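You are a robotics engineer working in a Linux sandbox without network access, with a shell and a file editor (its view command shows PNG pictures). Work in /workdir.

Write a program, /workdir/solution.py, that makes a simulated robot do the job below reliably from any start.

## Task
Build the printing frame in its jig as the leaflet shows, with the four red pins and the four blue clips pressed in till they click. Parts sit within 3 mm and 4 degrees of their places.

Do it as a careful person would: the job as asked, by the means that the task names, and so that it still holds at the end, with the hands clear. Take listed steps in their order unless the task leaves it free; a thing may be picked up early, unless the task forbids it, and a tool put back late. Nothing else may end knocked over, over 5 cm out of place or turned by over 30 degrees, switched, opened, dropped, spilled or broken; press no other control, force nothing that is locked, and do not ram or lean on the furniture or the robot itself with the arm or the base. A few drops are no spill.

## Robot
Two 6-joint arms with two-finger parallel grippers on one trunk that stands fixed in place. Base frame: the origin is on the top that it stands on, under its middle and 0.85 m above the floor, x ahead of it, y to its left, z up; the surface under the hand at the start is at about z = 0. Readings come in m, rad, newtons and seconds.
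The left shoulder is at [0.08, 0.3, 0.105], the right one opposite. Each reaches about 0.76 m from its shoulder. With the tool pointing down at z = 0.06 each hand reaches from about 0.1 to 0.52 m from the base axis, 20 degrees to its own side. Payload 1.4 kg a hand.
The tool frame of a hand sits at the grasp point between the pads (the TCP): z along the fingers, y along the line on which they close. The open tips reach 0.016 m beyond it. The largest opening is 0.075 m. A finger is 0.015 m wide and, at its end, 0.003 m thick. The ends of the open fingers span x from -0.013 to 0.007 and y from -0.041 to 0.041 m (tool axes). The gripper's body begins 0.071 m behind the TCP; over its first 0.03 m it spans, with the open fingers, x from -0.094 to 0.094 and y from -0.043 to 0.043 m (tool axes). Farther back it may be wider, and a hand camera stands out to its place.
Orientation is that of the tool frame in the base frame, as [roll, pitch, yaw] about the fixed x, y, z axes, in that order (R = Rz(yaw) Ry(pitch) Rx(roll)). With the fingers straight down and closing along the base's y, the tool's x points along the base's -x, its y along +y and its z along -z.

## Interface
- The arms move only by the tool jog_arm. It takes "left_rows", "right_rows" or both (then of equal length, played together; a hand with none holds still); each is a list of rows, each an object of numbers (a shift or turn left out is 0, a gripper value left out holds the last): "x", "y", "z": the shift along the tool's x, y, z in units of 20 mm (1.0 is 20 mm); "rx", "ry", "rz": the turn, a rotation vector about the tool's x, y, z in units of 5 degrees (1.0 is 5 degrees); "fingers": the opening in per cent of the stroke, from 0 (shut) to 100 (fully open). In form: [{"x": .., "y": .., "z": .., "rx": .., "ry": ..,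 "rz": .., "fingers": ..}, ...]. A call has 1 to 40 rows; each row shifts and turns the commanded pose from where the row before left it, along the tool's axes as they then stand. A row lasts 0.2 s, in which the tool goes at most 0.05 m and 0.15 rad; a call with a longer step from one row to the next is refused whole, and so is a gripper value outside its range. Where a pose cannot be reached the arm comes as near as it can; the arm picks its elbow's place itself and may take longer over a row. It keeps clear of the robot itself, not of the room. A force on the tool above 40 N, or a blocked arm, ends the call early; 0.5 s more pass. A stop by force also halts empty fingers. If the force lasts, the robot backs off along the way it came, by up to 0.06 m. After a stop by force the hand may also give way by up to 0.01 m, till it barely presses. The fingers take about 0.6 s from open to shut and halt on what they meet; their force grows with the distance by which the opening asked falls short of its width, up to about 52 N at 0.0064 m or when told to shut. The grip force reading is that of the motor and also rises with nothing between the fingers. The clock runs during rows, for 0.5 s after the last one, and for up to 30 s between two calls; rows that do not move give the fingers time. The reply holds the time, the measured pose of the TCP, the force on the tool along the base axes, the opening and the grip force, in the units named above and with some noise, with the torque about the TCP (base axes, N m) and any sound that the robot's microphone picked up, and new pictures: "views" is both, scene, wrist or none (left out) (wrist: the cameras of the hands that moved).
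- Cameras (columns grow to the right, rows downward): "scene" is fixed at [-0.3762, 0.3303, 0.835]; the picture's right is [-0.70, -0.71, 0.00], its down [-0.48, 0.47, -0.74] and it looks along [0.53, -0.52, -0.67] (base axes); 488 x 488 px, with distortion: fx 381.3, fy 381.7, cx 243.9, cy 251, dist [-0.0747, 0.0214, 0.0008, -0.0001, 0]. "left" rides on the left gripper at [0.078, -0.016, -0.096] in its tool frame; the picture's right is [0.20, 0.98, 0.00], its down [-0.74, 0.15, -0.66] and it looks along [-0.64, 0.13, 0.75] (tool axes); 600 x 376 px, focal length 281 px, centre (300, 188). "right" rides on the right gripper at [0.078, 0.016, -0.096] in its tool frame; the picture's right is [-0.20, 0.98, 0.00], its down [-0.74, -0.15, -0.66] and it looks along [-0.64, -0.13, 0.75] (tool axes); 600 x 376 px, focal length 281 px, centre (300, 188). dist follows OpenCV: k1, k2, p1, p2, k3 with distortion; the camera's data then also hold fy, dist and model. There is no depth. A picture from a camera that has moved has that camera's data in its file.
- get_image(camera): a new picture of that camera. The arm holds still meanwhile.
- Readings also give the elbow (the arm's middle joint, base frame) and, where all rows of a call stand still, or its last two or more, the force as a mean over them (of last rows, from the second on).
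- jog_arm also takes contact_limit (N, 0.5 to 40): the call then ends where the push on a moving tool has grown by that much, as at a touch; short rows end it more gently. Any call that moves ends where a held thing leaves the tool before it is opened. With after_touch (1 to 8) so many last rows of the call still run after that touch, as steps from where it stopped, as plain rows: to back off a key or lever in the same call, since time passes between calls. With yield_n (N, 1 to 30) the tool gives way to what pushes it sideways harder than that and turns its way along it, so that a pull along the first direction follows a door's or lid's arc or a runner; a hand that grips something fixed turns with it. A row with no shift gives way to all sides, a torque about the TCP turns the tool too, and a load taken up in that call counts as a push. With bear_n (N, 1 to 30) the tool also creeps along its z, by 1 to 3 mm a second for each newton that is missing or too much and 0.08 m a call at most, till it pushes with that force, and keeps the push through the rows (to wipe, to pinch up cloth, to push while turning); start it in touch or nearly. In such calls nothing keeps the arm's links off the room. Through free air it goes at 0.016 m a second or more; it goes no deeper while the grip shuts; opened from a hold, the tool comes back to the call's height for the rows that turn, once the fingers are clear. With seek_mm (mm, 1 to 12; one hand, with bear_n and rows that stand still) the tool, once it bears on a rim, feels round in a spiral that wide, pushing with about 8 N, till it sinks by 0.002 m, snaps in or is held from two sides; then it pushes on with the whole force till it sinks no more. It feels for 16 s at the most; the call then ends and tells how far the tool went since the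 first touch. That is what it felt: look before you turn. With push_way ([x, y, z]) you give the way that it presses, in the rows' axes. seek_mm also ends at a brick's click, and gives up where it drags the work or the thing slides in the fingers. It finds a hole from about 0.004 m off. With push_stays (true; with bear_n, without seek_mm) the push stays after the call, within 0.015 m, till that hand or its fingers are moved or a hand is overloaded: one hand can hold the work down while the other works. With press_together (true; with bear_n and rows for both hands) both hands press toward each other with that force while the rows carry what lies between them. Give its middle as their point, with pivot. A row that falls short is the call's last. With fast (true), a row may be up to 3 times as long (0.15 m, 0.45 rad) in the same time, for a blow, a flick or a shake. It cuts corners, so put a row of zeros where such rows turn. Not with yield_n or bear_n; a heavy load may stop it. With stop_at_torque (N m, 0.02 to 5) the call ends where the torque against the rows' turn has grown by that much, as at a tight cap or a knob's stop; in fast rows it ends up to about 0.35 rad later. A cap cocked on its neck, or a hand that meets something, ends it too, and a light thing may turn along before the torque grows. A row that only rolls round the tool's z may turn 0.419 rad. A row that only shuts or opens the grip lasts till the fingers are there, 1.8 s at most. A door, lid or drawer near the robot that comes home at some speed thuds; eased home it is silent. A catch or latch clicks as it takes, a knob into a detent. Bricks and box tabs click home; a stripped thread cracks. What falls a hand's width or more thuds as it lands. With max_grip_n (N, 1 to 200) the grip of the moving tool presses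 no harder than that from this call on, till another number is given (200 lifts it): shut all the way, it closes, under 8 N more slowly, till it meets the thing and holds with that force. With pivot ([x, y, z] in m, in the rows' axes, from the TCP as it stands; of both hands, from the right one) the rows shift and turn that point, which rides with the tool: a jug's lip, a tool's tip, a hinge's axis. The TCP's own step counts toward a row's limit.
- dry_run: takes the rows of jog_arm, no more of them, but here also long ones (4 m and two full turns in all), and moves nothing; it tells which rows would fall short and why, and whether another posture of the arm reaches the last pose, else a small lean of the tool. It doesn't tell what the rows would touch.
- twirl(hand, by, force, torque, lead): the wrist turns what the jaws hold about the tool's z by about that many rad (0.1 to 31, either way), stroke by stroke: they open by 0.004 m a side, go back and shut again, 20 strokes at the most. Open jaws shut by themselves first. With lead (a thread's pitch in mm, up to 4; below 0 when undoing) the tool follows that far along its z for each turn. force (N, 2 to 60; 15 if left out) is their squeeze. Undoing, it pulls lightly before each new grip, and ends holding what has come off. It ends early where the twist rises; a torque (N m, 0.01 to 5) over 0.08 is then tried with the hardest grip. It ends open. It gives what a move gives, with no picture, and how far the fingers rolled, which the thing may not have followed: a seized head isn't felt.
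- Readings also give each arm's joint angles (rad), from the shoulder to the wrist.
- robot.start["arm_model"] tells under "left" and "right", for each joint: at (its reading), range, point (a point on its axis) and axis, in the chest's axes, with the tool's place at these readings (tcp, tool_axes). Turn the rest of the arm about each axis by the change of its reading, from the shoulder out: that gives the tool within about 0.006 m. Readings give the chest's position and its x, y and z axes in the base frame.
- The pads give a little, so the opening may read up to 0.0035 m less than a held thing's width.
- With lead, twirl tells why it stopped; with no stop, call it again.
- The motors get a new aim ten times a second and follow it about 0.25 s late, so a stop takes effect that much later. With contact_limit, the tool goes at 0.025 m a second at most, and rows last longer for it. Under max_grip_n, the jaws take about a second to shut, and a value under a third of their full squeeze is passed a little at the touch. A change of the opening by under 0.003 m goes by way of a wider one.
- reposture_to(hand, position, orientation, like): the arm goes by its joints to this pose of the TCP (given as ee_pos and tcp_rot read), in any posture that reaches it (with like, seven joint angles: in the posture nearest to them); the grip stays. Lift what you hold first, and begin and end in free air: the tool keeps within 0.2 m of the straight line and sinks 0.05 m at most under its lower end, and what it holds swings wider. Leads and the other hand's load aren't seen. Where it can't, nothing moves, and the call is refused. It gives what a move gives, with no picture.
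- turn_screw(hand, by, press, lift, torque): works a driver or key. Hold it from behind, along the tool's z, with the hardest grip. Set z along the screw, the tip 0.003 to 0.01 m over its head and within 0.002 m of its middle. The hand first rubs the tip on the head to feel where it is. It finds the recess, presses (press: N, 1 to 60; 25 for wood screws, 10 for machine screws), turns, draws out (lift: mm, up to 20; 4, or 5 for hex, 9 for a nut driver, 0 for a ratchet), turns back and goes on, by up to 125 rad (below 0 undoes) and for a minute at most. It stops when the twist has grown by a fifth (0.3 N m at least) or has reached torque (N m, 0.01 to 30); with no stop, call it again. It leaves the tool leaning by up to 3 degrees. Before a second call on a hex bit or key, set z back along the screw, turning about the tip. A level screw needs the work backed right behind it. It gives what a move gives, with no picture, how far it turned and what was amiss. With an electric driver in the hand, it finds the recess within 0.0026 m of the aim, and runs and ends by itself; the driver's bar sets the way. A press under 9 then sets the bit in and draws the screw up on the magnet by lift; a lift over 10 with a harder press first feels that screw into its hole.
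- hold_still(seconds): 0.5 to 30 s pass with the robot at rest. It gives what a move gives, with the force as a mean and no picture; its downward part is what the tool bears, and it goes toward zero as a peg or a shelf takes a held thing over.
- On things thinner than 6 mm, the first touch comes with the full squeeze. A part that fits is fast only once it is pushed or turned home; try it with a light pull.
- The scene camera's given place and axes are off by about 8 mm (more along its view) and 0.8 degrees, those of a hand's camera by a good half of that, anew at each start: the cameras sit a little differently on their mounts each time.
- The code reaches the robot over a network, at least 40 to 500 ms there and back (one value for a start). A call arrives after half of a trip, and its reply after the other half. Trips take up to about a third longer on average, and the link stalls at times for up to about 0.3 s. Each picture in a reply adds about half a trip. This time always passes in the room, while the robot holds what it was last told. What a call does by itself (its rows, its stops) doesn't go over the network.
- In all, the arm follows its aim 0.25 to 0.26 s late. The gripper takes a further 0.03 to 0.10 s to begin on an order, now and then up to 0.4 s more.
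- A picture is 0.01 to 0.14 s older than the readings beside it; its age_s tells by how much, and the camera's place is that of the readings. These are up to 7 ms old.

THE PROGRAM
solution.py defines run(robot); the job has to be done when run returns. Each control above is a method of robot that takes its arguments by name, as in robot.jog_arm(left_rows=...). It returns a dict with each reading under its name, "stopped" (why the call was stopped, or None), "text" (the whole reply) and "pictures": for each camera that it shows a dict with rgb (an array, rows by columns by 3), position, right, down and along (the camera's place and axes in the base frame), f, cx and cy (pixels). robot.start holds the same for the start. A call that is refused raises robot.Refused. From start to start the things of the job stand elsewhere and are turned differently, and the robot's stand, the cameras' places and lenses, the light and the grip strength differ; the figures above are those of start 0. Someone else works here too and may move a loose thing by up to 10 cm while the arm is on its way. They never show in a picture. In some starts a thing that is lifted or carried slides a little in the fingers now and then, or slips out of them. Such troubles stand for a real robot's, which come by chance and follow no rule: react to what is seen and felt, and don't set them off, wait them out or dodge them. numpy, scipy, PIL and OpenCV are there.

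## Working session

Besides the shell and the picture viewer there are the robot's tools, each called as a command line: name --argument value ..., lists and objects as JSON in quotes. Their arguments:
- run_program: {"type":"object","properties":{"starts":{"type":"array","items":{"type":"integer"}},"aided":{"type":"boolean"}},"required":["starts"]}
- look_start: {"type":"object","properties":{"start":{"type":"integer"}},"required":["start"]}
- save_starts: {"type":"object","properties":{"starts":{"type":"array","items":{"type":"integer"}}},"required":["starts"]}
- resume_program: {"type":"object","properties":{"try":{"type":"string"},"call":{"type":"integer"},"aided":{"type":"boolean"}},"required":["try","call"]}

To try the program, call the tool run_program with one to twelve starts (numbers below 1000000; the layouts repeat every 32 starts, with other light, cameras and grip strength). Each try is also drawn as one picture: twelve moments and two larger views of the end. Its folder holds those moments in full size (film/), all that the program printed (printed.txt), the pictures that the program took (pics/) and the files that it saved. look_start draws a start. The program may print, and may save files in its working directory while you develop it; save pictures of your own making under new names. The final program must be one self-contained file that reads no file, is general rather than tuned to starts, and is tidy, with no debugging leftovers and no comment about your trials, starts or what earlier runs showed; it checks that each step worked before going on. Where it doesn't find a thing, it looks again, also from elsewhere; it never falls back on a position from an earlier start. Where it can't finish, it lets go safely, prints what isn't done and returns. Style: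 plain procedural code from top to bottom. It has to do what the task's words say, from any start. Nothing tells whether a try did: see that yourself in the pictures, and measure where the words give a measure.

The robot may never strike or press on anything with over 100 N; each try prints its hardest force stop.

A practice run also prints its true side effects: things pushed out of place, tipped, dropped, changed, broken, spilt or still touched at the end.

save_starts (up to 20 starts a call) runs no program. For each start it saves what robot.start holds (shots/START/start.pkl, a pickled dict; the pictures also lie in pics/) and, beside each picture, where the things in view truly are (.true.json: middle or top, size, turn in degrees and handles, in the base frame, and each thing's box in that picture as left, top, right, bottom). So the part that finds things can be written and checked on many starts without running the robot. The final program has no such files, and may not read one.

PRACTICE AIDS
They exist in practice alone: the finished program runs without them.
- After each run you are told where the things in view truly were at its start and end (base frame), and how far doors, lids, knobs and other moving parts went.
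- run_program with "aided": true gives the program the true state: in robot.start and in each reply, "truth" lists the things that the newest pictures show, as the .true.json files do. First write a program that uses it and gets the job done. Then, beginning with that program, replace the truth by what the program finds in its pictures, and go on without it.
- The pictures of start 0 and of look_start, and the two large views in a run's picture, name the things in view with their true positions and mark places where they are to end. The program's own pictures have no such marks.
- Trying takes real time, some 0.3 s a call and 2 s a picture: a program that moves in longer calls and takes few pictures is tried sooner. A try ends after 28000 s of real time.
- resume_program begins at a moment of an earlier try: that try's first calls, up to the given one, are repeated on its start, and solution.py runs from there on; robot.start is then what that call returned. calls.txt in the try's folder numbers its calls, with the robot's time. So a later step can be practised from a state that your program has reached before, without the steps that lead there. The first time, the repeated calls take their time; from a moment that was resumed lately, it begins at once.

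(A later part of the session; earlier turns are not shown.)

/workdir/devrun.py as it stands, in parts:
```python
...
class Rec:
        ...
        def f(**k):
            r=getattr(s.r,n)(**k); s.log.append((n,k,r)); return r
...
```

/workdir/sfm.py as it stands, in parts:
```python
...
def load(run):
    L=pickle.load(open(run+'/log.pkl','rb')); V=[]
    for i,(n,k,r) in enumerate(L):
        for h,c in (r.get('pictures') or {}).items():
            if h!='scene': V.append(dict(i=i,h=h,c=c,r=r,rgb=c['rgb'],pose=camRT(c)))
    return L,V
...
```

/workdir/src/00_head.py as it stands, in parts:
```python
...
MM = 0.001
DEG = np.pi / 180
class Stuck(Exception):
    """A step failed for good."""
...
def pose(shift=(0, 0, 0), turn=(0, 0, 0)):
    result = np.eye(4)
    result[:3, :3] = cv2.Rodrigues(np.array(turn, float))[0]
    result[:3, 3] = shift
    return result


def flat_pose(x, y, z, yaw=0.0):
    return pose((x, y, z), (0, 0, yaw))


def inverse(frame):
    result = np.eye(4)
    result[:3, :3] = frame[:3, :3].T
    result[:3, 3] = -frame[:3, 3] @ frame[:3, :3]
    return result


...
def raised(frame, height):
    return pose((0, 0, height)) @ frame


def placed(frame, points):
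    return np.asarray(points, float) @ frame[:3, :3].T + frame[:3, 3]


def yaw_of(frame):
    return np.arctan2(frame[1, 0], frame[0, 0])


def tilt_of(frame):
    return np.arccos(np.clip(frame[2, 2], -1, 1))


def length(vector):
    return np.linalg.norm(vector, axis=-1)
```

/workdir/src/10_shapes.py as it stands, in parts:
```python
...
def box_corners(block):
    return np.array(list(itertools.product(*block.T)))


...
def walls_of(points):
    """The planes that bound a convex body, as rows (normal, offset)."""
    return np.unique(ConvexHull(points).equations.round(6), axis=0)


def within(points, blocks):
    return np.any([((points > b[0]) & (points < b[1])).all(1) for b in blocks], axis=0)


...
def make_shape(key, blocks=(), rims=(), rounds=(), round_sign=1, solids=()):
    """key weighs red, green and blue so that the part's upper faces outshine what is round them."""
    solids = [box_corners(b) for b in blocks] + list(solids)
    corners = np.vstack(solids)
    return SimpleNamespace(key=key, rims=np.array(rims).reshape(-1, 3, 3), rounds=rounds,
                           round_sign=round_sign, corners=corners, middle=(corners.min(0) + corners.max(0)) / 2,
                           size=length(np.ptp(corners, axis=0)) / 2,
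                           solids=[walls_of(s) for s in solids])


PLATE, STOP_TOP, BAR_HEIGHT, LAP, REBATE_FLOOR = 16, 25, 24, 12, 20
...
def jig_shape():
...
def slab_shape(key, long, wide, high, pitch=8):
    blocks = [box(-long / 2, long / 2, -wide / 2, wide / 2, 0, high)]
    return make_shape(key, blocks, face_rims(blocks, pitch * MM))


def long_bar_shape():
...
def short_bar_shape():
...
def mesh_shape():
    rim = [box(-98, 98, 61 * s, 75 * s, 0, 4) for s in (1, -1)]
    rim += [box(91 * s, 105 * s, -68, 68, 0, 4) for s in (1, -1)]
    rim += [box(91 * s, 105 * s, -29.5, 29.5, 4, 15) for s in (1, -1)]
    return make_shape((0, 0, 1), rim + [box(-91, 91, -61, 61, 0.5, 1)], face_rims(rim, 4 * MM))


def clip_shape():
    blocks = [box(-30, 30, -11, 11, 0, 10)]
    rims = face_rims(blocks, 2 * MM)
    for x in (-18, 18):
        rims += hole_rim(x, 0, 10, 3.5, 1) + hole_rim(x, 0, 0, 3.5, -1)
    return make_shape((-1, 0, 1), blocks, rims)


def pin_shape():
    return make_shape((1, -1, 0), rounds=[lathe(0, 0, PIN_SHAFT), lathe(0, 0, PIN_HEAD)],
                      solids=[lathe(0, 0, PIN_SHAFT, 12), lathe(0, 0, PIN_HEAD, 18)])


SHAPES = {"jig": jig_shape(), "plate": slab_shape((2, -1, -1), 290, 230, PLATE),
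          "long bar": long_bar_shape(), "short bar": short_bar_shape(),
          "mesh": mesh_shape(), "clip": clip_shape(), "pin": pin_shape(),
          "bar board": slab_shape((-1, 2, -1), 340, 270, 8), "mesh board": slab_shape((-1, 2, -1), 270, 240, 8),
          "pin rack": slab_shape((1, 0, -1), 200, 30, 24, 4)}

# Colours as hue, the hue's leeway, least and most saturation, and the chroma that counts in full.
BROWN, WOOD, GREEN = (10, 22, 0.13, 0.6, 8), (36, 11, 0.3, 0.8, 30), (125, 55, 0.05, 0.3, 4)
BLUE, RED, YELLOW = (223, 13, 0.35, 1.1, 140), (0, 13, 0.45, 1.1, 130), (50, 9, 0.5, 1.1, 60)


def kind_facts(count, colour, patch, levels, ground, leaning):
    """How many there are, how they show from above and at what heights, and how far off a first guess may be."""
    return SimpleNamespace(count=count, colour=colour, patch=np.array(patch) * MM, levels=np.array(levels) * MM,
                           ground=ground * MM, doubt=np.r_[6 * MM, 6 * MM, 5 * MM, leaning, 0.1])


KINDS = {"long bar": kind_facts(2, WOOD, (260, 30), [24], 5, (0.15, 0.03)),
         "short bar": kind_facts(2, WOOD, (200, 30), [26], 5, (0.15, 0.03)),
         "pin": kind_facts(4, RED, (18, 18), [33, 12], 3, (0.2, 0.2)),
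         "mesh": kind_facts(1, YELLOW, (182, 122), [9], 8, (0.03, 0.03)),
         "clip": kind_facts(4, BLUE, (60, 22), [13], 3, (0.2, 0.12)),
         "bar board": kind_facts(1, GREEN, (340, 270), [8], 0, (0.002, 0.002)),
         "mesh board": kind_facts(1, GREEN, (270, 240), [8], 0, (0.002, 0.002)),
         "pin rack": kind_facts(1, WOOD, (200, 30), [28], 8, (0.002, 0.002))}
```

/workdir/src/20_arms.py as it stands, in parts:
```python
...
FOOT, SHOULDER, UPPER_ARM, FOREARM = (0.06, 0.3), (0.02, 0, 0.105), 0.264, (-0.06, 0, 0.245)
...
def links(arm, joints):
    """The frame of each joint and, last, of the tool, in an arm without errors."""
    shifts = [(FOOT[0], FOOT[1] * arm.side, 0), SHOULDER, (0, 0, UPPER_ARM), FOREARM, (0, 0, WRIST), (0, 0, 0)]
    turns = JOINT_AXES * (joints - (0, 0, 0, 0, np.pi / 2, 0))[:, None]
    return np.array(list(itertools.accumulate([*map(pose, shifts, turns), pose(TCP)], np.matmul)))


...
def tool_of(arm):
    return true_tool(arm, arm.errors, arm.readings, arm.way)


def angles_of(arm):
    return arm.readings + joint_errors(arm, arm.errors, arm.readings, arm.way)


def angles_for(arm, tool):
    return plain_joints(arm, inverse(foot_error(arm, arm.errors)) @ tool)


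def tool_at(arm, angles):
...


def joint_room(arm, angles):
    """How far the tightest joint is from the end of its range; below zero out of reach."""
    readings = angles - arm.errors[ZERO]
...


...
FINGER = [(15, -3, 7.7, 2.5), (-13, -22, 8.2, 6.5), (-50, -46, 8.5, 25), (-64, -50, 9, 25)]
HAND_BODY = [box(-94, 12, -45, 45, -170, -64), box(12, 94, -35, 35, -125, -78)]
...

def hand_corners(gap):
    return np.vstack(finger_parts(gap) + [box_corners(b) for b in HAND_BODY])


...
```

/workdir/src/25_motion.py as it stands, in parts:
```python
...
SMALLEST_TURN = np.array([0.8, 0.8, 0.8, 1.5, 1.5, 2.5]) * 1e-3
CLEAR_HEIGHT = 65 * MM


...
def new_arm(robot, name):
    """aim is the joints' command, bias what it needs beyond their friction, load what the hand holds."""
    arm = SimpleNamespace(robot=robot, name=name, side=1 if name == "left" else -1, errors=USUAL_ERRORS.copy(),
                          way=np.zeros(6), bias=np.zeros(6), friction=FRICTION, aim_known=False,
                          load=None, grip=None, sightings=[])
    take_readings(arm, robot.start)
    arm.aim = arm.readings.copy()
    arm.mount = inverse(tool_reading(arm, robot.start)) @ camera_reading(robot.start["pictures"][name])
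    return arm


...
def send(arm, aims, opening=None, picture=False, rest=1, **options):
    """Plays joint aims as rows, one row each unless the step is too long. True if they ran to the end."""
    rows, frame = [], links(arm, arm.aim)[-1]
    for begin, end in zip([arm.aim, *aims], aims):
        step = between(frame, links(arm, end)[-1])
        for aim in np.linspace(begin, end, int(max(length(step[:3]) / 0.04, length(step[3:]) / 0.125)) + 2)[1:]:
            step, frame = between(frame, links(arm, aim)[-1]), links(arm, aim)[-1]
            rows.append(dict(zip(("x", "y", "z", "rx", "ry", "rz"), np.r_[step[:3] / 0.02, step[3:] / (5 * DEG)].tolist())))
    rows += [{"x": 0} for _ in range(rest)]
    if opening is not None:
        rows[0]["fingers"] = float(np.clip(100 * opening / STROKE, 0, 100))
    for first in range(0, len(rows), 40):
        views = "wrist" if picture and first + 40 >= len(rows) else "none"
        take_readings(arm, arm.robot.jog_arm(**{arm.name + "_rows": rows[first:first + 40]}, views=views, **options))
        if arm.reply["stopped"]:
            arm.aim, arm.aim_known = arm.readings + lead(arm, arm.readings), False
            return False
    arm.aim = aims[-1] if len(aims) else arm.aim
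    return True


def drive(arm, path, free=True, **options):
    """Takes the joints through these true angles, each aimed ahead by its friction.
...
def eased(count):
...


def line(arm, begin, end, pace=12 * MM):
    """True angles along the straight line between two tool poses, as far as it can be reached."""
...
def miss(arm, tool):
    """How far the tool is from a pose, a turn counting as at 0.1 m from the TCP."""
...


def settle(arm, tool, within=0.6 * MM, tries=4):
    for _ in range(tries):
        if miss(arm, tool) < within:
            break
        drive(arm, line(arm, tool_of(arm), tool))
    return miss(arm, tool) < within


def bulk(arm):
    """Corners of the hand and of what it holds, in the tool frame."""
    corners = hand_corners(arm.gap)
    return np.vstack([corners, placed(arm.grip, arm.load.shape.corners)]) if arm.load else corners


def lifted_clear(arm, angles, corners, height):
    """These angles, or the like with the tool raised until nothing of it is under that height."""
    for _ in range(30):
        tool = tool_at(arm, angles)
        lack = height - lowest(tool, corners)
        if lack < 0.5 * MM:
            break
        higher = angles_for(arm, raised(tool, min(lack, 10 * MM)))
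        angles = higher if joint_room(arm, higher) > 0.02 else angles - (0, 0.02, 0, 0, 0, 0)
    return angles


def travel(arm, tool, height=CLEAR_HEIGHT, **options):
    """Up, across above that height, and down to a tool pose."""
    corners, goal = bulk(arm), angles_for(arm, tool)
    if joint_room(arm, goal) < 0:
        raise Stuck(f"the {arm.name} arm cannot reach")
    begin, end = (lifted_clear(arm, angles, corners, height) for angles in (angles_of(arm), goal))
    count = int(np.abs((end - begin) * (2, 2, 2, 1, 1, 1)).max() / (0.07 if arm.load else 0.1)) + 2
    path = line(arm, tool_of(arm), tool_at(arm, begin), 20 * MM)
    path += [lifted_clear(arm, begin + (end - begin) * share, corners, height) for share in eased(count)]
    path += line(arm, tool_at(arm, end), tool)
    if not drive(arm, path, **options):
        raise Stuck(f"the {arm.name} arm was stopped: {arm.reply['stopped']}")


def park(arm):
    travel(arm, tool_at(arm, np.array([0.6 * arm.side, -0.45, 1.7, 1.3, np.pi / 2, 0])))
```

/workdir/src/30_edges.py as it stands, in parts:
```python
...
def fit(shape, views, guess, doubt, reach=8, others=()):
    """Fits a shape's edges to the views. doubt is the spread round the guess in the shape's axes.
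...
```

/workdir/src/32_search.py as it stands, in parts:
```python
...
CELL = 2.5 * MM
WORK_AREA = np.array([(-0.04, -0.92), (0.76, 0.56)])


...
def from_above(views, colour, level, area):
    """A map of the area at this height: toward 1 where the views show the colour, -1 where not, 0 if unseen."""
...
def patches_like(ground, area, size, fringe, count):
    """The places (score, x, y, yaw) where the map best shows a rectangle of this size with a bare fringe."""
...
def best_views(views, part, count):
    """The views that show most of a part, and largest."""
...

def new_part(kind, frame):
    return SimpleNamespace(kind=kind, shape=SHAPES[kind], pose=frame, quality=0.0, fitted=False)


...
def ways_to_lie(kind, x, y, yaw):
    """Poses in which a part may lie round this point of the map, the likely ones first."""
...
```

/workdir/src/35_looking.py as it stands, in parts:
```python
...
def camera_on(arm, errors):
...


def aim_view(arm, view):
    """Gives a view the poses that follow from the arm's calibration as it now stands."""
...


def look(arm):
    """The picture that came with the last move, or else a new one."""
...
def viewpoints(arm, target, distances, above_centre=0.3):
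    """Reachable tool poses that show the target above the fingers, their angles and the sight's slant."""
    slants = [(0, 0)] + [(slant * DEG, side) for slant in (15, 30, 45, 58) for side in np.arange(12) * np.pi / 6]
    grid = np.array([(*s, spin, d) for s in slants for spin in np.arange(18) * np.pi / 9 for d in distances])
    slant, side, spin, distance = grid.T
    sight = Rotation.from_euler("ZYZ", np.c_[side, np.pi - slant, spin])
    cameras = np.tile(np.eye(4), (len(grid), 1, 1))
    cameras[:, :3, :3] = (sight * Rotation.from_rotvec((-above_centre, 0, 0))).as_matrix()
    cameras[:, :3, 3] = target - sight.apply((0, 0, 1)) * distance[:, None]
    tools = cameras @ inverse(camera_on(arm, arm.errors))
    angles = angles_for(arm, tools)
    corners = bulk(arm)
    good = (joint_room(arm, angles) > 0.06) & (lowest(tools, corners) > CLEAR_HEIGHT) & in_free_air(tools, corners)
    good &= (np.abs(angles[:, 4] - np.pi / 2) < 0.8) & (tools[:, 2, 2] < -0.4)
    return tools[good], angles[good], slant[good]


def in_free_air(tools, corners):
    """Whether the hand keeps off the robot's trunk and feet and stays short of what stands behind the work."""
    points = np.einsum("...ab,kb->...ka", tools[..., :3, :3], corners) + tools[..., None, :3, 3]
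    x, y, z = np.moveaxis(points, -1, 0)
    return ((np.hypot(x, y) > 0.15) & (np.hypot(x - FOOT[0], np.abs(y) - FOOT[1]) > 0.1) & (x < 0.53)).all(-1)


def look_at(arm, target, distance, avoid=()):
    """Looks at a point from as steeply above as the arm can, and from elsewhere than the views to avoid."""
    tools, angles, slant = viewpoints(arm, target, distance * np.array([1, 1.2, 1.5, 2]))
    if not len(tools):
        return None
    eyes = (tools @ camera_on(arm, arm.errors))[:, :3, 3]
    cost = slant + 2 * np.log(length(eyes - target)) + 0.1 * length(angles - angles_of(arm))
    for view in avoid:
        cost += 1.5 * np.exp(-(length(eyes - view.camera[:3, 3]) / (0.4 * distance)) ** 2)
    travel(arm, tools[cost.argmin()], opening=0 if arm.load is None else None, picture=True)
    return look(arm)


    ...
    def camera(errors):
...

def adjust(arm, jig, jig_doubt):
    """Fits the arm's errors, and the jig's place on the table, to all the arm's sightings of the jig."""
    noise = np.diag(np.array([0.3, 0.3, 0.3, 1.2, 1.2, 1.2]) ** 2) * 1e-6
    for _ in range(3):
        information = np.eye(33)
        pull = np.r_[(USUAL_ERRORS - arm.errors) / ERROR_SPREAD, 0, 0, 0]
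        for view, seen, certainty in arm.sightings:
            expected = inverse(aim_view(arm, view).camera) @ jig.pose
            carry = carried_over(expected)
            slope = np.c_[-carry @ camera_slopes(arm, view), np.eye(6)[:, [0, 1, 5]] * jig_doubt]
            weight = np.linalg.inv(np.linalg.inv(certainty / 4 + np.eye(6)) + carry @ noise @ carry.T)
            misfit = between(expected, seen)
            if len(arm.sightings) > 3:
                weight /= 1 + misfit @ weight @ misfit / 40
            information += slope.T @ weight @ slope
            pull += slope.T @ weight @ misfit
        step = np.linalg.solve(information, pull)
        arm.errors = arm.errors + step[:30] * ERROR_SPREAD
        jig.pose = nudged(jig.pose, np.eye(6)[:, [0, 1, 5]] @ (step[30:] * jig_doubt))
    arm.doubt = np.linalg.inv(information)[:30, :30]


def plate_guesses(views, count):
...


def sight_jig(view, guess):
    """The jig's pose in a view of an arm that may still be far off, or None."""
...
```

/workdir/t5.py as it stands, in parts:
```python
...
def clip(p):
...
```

View /workdir/v/a.png

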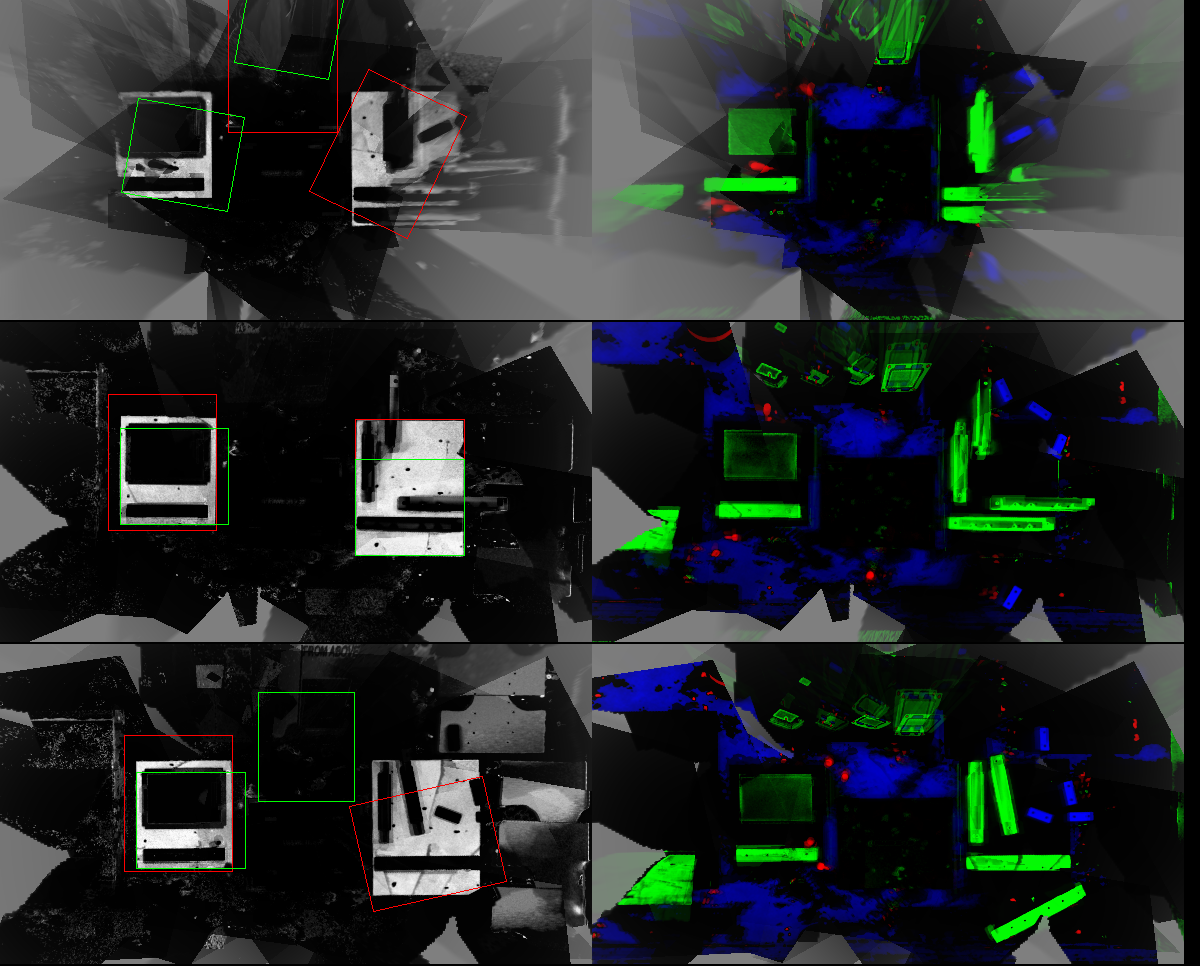

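```bash
cd /workdir && ls runs/010_start3 runs/010_start3/pics | head -30; head -5 runs/010_start3/calls.txt | cut -c1-200; df -h . | tail -1; du -sh runs; python3 - <<'E'
import pickle
L=pickle.load(open('/workdir/runs/010_start3/log.pkl','rb'))
r=L[3][2]; print({k:(v if k not in('text','pictures','truth') else '...') for k,v in r.items()}); print(r['text'][:900])
E
```

```text
runs/010_start3:
calls.txt
film
film.png
log.pkl
pics
printed.txt
solution.py

runs/010_start3/pics:
000_left.json
000_left.png
000_right.json
000_right.png
000_scene.json
000_scene.png
002_right.json
002_right.png
006_right.json
006_right.png
007_right.json
007_right.png
009_right.json
009_right.png
011_right.json
011_right.png
012_right.json
012_right.png
014_right.json
014_right.png
1 4.7 s jog_arm
2 11.4 s jog_arm
3 20.5 s jog_arm
4 24.0 s jog_arm
5 28.4 s jog_arm
/dev/vda        252G  2.0G   80G   3% /
464M	runs
{'stopped': None, 'text': '...', 't': 20.5, 'left_ee_pos': [0.2356, 0.4245, 0.2509], 'left_tcp_rot': [3.121, 0.59, -2.543], 'left_force': [-0.5, 0.4, 1.3], 'left_torque': [-0.03, 0.03, 0.02], 'left_finger_gap': 0.0751, 'left_finger_force': 0.0, 'left_joint angles': [-0.604, -0.457, 0.0, 1.712, 1.295, 1.588, -0.003], 'left_elbow': [-0.019, 0.245, 0.3418], 'right_ee_pos': [0.3072, -0.2319, 0.1325], 'right_tcp_rot': [2.979, 0.194, -1.792], 'right_force': [-2.9, -1.4, -1.2], 'right_torque': [0.03, 0.06, -0.06], 'right_finger_gap': 0.0748, 'right_finger_force': 0.0, 'right_joint angles': [0.26, 0.066, 0.0, 1.714, 1.415, 1.325, -1.112], 'right_elbow': [0.0958, -0.2899, 0.3681], "right joints allow a turn about the tool's z of": [3.491, -0.873], 'chest position': [-0.0001, -0.0001, 0.105], 'chest axes': [[1.0, 0.0, 0.0], [0.0, 1.0, 0.0], [0.0, 0.0, 1.0]], 'truth': '...', 'pictures': '...'}
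t: 20.5
left_ee_pos: [0.2356, 0.4245, 0.2509]
left_tcp_rot: [3.121, 0.59, -2.543]
left_force: [-0.5, 0.4, 1.3]
left_torque: [-0.03, 0.03, 0.02]
left_finger_gap: 0.0751
left_finger_force: 0.0
left_joint angles: [-0.604, -0.457, 0.0, 1.712, 1.295, 1.588, -0.003]
left_elbow: [-0.019, 0.245, 0.3418]
right_ee_pos: [0.3072, -0.2319, 0.1325]
right_tcp_rot: [2.979, 0.194, -1.792]
right_force: [-2.9, -1.4, -1.2]
right_torque: [0.03, 0.06, -0.06]
right_finger_gap: 0.0748
right_finger_force: 0.0
right_joint angles: [0.26, 0.066, 0.0, 1.714, 1.415, 1.325, -1.112]
right_elbow: [0.0958, -0.2899, 0.3681]
right joints allow a turn about the tool's z of: [3.491, -0.873]
chest position: [-0.0001, -0.0001, 0.105]
chest axes: [[1.0, 0.0, 0.0], [0.0, 1.0, 0.0], [0.0, 0.0, 1.0]]
```

```bash
cd /workdir && python3 - <<'E'
p='src/10_shapes.py'; s=open(p).read()
s=s.replace('''    solids = [box_corners(b) for b in blocks] + list(solids)
    corners = np.vstack(solids)
    return SimpleNamespace(key=key, rims=np.array(rims).reshape(-1, 3, 3), rounds=rounds,
                           round_sign=round_sign, corners=corners, middle=(corners.min(0) + corners.max(0)) / 2,
                           size=length(np.ptp(corners, axis=0)) / 2,
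                           solids=[walls_of(s) for s in solids])''','''    bodies = [box_corners(b) for b in blocks] + list(solids)
    corners, rims = np.vstack(bodies), np.array(rims).reshape(-1, 3, 3)
    return SimpleNamespace(key=key, rims=rims, rounds=rounds, round_sign=round_sign, bodies=bodies, corners=corners,
                           skin=np.vstack([corners, rims[::5, 0]]), solids=[walls_of(b) for b in bodies],
                           middle=(corners.min(0) + corners.max(0)) / 2, size=length(np.ptp(corners, axis=0)) / 2)''')
i=s.index('SHAPES = {')
s=s[:i]+'''SHAPES = {"jig": jig_shape(), "plate": slab_shape((2, -1, -1), 290, 230, PLATE),
          "long bar": long_bar_shape(), "short bar": short_bar_shape(), "mesh": mesh_shape(),
          "clip": clip_shape(), "pin": pin_shape(), "pin rack": slab_shape((1, 0, -1), 200, 30, 24, 4)}
BOARD = 8 * MM

# Colours as hue, the hue's leeway, least and most saturation, and the chroma that counts in full.
BROWN, WOOD, GREEN = (10, 22, 0.13, 0.6, 8), (36, 11, 0.3, 0.8, 30), (125, 55, 0.05, 0.3, 4)
BLUE, RED, YELLOW = (223, 13, 0.35, 1.1, 140), (0, 13, 0.45, 1.1, 130), (50, 9, 0.5, 1.1, 60)


def kind_facts(count, colour, patch, levels, leaning, entry=0):
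    """How many there are, the patch that they show from above and how high over the ground,
    how far they may lean about x and y, and how high over its seat a part first meets the frame."""
    return SimpleNamespace(count=count, colour=colour, patch=np.array(patch) * MM, levels=np.array(levels) * MM,
                           doubt=np.r_[6 * MM, 6 * MM, 5 * MM, leaning, 0.1], entry=entry * MM)


KINDS = {"long bar": kind_facts(2, WOOD, (260, 30), [20], (0.15, 0.03), entry=9),
         "short bar": kind_facts(2, WOOD, (200, 30), [22], (0.15, 0.03), entry=12),
         "pin": kind_facts(4, RED, (18, 18), [29, 9], (0.2, 0.2), entry=22),
         "mesh": kind_facts(1, YELLOW, (182, 122), [4], (0.03, 0.03), entry=4),
         "clip": kind_facts(4, BLUE, (60, 22), [9], (0.2, 0.12), entry=8),
         "pin rack": kind_facts(1, WOOD, (200, 30), [24], (0.002, 0.002))}


def new_part(kind, frame):
    """seat is the place in the frame that the part has been put in, if any."""
    return SimpleNamespace(kind=kind, shape=SHAPES[kind], pose=frame, seat=None)


def middle(part):
    return placed(part.pose, part.shape.middle)
'''
open(p,'w').write(s)

p='src/20_arms.py'; s=open(p).read()
i=s.index('def hand_corners')
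s=s[:i]+'''def finger_skin():
    """Points on the shut fingers, and the side toward which each opens."""
    points = []
    for z in np.r_[15:-13:-4, -13:-65:-10]:
        far, near, thick = (np.interp(-z, -np.array(FINGER)[:, 0], column) for column in np.array(FINGER).T[1:])
        points += [(x, y, z) for x in np.linspace(far, near, 4) for y in (0, thick)]
    return np.vstack([points, np.multiply(points, (1, -1, 1))]) * MM, np.repeat([1, -1], len(points))


def body_skin(margin=6 * MM):
    points = []
    for low, high in HAND_BODY:
        grid = np.array(list(itertools.product(*map(np.linspace, low - margin, high + margin, (8, 7, 3)))))
        points.append(grid[~within(grid, [(low, high)]) & (grid[:, 2] > low[2]) | (grid[:, 2] > high[2])])
    return np.vstack(points)


(FINGER_SKIN, FINGER_SIDE), BODY_SKIN = finger_skin(), body_skin()


def hand_skin(gaps):
    """Points on the hand in the tool frame, for one or many openings."""
    sides = np.r_[FINGER_SIDE, np.zeros(len(BODY_SKIN))][:, None] * (0, 0.5, 0)
    return np.vstack([FINGER_SKIN, BODY_SKIN]) + np.multiply.outer(gaps, sides)


def lowest(frames, points):
    """Height of the lowest of these points, for one or many poses of their frame."""
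    return (frames[..., 2, :3] @ points.T).min(-1) + frames[..., 2, 3]
'''
open(p,'w').write(s)

open('src/22_room.py','w').write('''# ---------------------------------------------------------------- maps of heights

WORK_AREA = np.array([(-0.04, -0.92), (0.76, 0.56)])
MAP_X, MAP_Y = np.meshgrid(*(np.arange(low, high - MM / 2, MM) for low, high in WORK_AREA.T), indexing="ij")


def cells(points):
    index = np.rint((points[..., :2] - WORK_AREA[0]) / MM).astype(int)
    return tuple(np.clip(index[..., k], 0, MAP_X.shape[k] - 1) for k in (0, 1))


def widened(heights, millimetres):
    return cv2.dilate(heights, cv2.getStructuringElement(cv2.MORPH_ELLIPSE, (2 * millimetres + 1,) * 2))


def walls_round(jig_place):
    """Heights of the robot's trunk and feet, and of the leaflet and ink that stand behind the jig."""
    robot = (np.hypot(MAP_X, MAP_Y) < 0.05) | (np.hypot(MAP_X - FOOT[0], np.abs(MAP_Y) - FOOT[1]) < 0.07)
    behind = np.clip(4 * (MAP_X - jig_place[0] - 0.24), 0, 0.3) * (MAP_Y > jig_place[1] - 0.12)
    heights = np.maximum(0.6 * robot, behind)
    return np.float32(np.where(heights > 0, heights, -3 * MM))


def relief(parts):
    heights = np.full(MAP_X.shape, -1, np.float32)
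    for body in sorted((placed(part.pose, b) for part in parts for b in part.shape.bodies), key=lambda b: b[:, 2].max()):
        outline = cv2.convexHull(np.int32((body[:, 1::-1] - WORK_AREA[0, ::-1]) / MM * 16))
        cv2.fillConvexPoly(heights, outline, float(body[:, 2].max()), shift=4)
    return heights


def clash(heights, frames, points):
    """How deep the deepest point lies under the map, for one or many poses of the points' frame."""
    world = points @ np.swapaxes(frames[..., :3, :3], -1, -2) + frames[..., None, :3, 3]
    return (heights[cells(world)] - world[..., 2]).max(-1)
''')

p='src/25_motion.py'; s=open(p).read()
s=s.replace("CLEAR_HEIGHT = 65 * MM\n","CLEAR_HEIGHT, CARRY_HEIGHT = 80 * MM, 66 * MM\n")
s=s.replace("load=None, grip=None, sightings=[])","load=None, grip=None, parked=False, walls=None)")
s=s.replace('''    rows, frame = [], links(arm, arm.aim)[-1]
''','''    rows, frame, arm.parked = [], links(arm, arm.aim)[-1], False
''')
i=s.index('def bulk(arm)')
s=s[:i]+'''def bulk(arm):
    """Points on the hand and on what it holds, in the tool frame."""
    points = hand_skin(arm.gap)
    return np.vstack([points, placed(arm.grip, arm.load.shape.skin)]) if arm.load else points


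def lifted_clear(arm, angles, points, height):
    """These angles, or the like with the tool raised until none of the points is under that height."""
    for _ in range(30):
        tool = tool_at(arm, angles)
        lack = height - lowest(tool, points)
        if lack < 0.5 * MM:
            break
        higher = angles_for(arm, raised(tool, min(lack, 10 * MM)))
        angles = higher if joint_room(arm, higher) > 0.02 else angles - (0, 0.02, 0, 0, 0, 0)
    return angles


def crossing(arm, begin, end, points, height):
    """A way between two postures above that height, bowed in or out as far as the walls ask."""
    shares = eased(int(np.abs((end - begin) * (2, 2, 2, 1, 1, 1)).max() / (0.07 if arm.load else 0.1)) + 2)[:, None]
    walls, tried = widened(arm.walls, 12), []
    for bow in (0, -0.2, 0.2, -0.4, 0.4, -0.7):
        path = begin + (end - begin) * shares + bow * np.sin(np.pi * shares) * (0, 1, -1.35, 0.35, 0, 0)
        path = [lifted_clear(arm, angles, points, height) for angles in path]
        depth = clash(walls, np.array([tool_at(arm, angles) for angles in path]), points)
        tried.append((np.clip(depth, 0, 0.03).sum() + 0.05 * abs(bow), path))
        if depth.max() < 0:
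            break
    return min(tried, key=lambda t: t[0])[1]


def must(arm, done):
    if not done:
        raise Stuck(f"the {arm.name} arm was stopped: {arm.reply['stopped']}")


def travel(arm, tool, **options):
    """Up, across and down to a tool pose."""
    points, goal = bulk(arm), angles_for(arm, tool)
    if joint_room(arm, goal) < 0:
        raise Stuck(f"the {arm.name} arm cannot reach")
    height = CARRY_HEIGHT if arm.load else CLEAR_HEIGHT
    begin, end = (lifted_clear(arm, angles, points, height) for angles in (angles_of(arm), goal))
    path = line(arm, tool_of(arm), tool_at(arm, begin), 20 * MM) + crossing(arm, begin, end, points, height)
    must(arm, drive(arm, path + line(arm, tool_at(arm, end), tool), **options))


def park(arm):
    if not arm.parked:
        travel(arm, tool_at(arm, np.array([1.0 * arm.side, -0.45, 1.7, 1.3, np.pi / 2, 0])))
        arm.parked = True


def make_way(job, arm):
    for other in job.arms:
        if other is not arm:
            park(other)
'''
s=s.replace('''        drive(arm, line(arm, tool_of(arm), tool))
    return miss(arm, tool) < within''','''        must(arm, drive(arm, line(arm, tool_of(arm), tool)))
    return miss(arm, tool) < within''')
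open(p,'w').write(s)

p='src/32_search.py'; s=open(p).read()
s=s.replace("WORK_AREA = np.array([(-0.04, -0.92), (0.76, 0.56)])\n","GOOD_FIT = 0.6\n")
i=s.index('def new_part')
s=s[:i]+'''def ways_to_lie(kind, x, y, yaw, ground):
    """Poses in which a part may lie round this point of the map, the likely ones first."""
    turns = {"long bar": [(0, 0), (0, np.pi)], "short bar": [(0, 0), (0, np.pi)],
             "clip": [(0, 0), (25 * DEG, 0), (-25 * DEG, 0)],
             "pin": [(0, 0), (np.pi, 0)] + [(85 * DEG, k * np.pi / 4) for k in range(8)]}.get(kind, [(0, 0)])
    shape, poses = SHAPES[kind], []
    for roll, spin in turns:
        frame = flat_pose(0, 0, 0, yaw + spin) @ pose(turn=(roll, 0, 0))
        frame[:2, 3] = np.array([x, y]) - placed(frame, (0, 0, 27 * MM) if kind == "pin" else shape.middle)[:2]
        poses.append(raised(frame, ground - lowest(frame, shape.corners)))
    return poses


def overlap(one, other):
    """Whether two parts would take up the same room."""
    points = placed(inverse(other.pose) @ one.pose, 0.7 * one.shape.corners + 0.3 * one.shape.middle)
    points = np.vstack([points, (points + points[::-1]) / 2, (points + points.mean(0)) / 2])
    return any((points @ walls[:, :3].T + walls[:, 3]).max(1).min() < -2 * MM for walls in other.shape.solids)


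def is_good(seen):
    return seen.quality > GOOD_FIT and seen.hits > 15


def tidied(kind, frame):
    """A pin has no turn about its axis to speak of: its x is taken level, and its head up if it nearly is."""
    if kind != "pin":
        return frame
    axis, head = frame[:3, 2], placed(frame, (0, 0, 27 * MM))
    lean = pose(turn=(tilt_of(frame), 0, 0)) if tilt_of(frame) > 4 * DEG else np.eye(4)
    return pose(head, (0, 0, np.arctan2(axis[0], -axis[1]) * (tilt_of(frame) > 4 * DEG))) @ lean @ pose((0, 0, -27 * MM))


def find_parts(job, views, kind, grounds):
    """New parts of a kind that the views show lying at about these heights, the surest first."""
    facts, others, spots, found = KINDS[kind], [job.jig, *job.parts], [], []
    for ground, level in itertools.product(grounds, facts.levels):
        colours = from_above(views, facts.colour, ground + level, WORK_AREA)
        spots += [(*spot, ground) for spot in patches_like(colours, WORK_AREA, facts.patch, 6 * MM, 2 * facts.count + 4)]
    for score, x, y, yaw, ground in sorted(spots, reverse=True):
        alike = [part for part in others + [part for _, part in found] if part.kind == kind]
        if score < 0.2 or job.arms[0].walls[cells(np.array([x, y]))] > 0.04 or any(
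                length(middle(part)[:2] - (x, y)) < 15 * MM for part in alike):
            continue
        guesses = ways_to_lie(kind, x, y, yaw, ground)
        near, best = best_views(views, new_part(kind, guesses[0]), 4), None
        for guess in guesses:
            seen = fit(SHAPES[kind], near, guess, facts.doubt, 9, others)
            best = seen if best is None or seen.quality > best.quality else best
            if best.quality > 0.88:
                break
        if is_good(best):
            found.append((best.quality, new_part(kind, tidied(kind, best.pose))))
    kept = []
    for _, part in sorted(found, key=lambda f: -f[0]):
        if not any(overlap(part, other) for other in kept + others):
            kept.append(part)
    return kept


def board_heights(views):
    """A map of the ground, which is raised where the green boards lie."""
    green = cv2.morphologyEx(np.uint8(from_above(views, GREEN, BOARD, WORK_AREA) > 0.2), cv2.MORPH_OPEN, np.ones((3, 3)))
    green = cv2.morphologyEx(green, cv2.MORPH_CLOSE, np.ones((19, 19)))
    return cv2.resize(np.float32(green * BOARD), MAP_X.shape[::-1], interpolation=cv2.INTER_NEAREST)
'''
open(p,'w').write(s)

p='src/35_looking.py'; s=open(p).read()
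s=s.replace('''    corners = bulk(arm)
    good = (joint_room(arm, angles) > 0.06) & (lowest(tools, corners) > CLEAR_HEIGHT) & in_free_air(tools, corners)
    good &= (np.abs(angles[:, 4] - np.pi / 2) < 0.8) & (tools[:, 2, 2] < -0.4)
    return''','''    good = (joint_room(arm, angles) > 0.06) & (np.abs(angles[:, 4] - np.pi / 2) < 0.8) & (tools[:, 2, 2] < -0.4)
    good[good] = clash(np.maximum(widened(arm.walls, 25), CLEAR_HEIGHT), tools[good], bulk(arm)) < 0
    return''')
i=s.index('def in_free_air'); j=s.index('def look_at')
s=s[:i]+s[j:]
s=s.replace('''    if not len(tools):
        return None
''','''    if not len(tools):
        raise Stuck(f"the {arm.name} arm has no place to look from")
''')
s=s.replace("def adjust(arm, jig, jig_doubt):","def adjust(arm, sightings, jig, jig_doubt):").replace("arm.sightings","sightings").replace("    arm.doubt = np.linalg.inv(information)[:30, :30]\n","")
s+='''

def find_jig(job, arm):
    views = []
    for x, y in 2 * [(0.3, -0.17), (0.3, -0.3), (0.3, -0.05)]:
        views.append(look_at(arm, np.array([x, y, 0]), 0.33, views))
        for guess in plate_guesses(views, 2):
            seen = sight_jig(views[-1], guess)
            if seen:
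                job.jig = new_part("jig", flat_pose(*seen.pose[:2, 3], 0, yaw_of(seen.pose)))
                return
    raise Stuck("the jig was not found")


def calibrate(job, arm, jig_doubt):
    """Looks at the jig from postures that differ as much as can be, and fits the arm's errors to what it sees."""
    sightings, postures = [], [angles_of(arm)]
    stops = np.array([body.mean(0) for body in SHAPES["jig"].bodies[:-1]])
    for _ in range(16):
        tools, angles, slant = viewpoints(arm, job.jig.pose[:3, 3], (0.24, 0.28, 0.32, 0.37), 0.25)
        cameras = tools @ camera_on(arm, arm.errors)
        local = (placed(job.jig.pose, stops) - cameras[:, None, :3, 3]) @ cameras[:, :3, :3]
        across, down = local[..., 0] / local[..., 2], local[..., 1] / local[..., 2]
        shown = ((np.abs(across) < 1) & (down > -0.62) & (down < 0.1 + 0.5 * np.abs(across))).sum(1)
        fresh = np.min([length((angles - posture) * (1, 1, 1, 2, 2, 0.7)) for posture in postures], 0)
        best = np.argmax(fresh - 0.4 * np.clip(9 - shown, 0, None) - 3 * np.clip(slant - 46 * DEG, 0, None))
        postures.append(angles[best])
        travel(arm, tools[best], opening=0, picture=True)
        view = look(arm)
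        seen = sight_jig(view, job.jig.pose)
        if seen:
            sightings.append((view, inverse(view.camera) @ seen.pose, seen.information))
            adjust(arm, sightings, job.jig, jig_doubt)
        if len(sightings) == 8:
            return [aim_view(arm, view) for view, _, _ in sightings]
    raise Stuck(f"the {arm.name} arm could not be calibrated on the jig")
'''
open(p,'w').write(s)

open('src/40_survey.py','w').write('''# ---------------------------------------------------------------- finding the parts

LOOKOUTS = np.array([(0.48, -0.1), (0.5, -0.32), (0.55, -0.56), (0.4, -0.7), (0.3, -0.52), (0.27, -0.35), (0.12, -0.58),
                     (0.15, -0.15), (0.2, 0.02), (0.46, 0.02), (0.46, 0.22), (0.27, 0.15), (0.25, 0.33)])


def stock(job, kind):
    return [part for part in job.parts if part.kind == kind]


def lacking(job, kind):
    return KINDS[kind].count - len(stock(job, kind))


def arm_for(job, place):
    return job.arms[int(place[1] > 0)]


def look_round(job, place, avoid=(), distance=0.28):
    arm = arm_for(job, place)
    make_way(job, arm)
    return look_at(arm, np.array([*place[:2], 0]), distance, avoid)


def survey(job):
    """Calibrates each arm, has it look over its side of the table, and notes the parts and the boards."""
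    right, left = job.arms
    park(left)
    find_jig(job, right)
    right.walls = left.walls = walls_round(job.jig.pose[:2, 3])
    views = []
    for arm in job.arms:
        make_way(job, arm)
        views += calibrate(job, arm, np.array([0.05, 0.05, 0.2]) * (arm is right))
        views += [look_round(job, place) for place in LOOKOUTS if arm_for(job, place) is arm]
    job.ground = board_heights(views)
    for kind in KINDS:
        job.parts += find_parts(job, views, kind, [4 * MM])[:lacking(job, kind)]


def search(job, kind):
    """Looks for the missing parts of a kind: first where one was last known, then all over the table."""
    places = sorted(LOOKOUTS, key=lambda place: length(place - job.last_loss) + 0.3 * (place[1] * job.last_loss[1] < 0))
    views = []
    for place in [job.last_loss] * 2 + places * 2:
        if lacking(job, kind) <= 0:
            return
        views.append(look_round(job, place, views))
        near = sorted(views, key=lambda view: length(view.camera[:2, 3] - views[-1].camera[:2, 3]))[:4]
        job.parts += find_parts(job, near, kind, np.array([4, 18, 38]) * MM)[:lacking(job, kind)]
    if all(part.seat for part in stock(job, kind)):
        raise Stuck(f"no loose {kind} was found")
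''')
E
```

```text
(no output)
```

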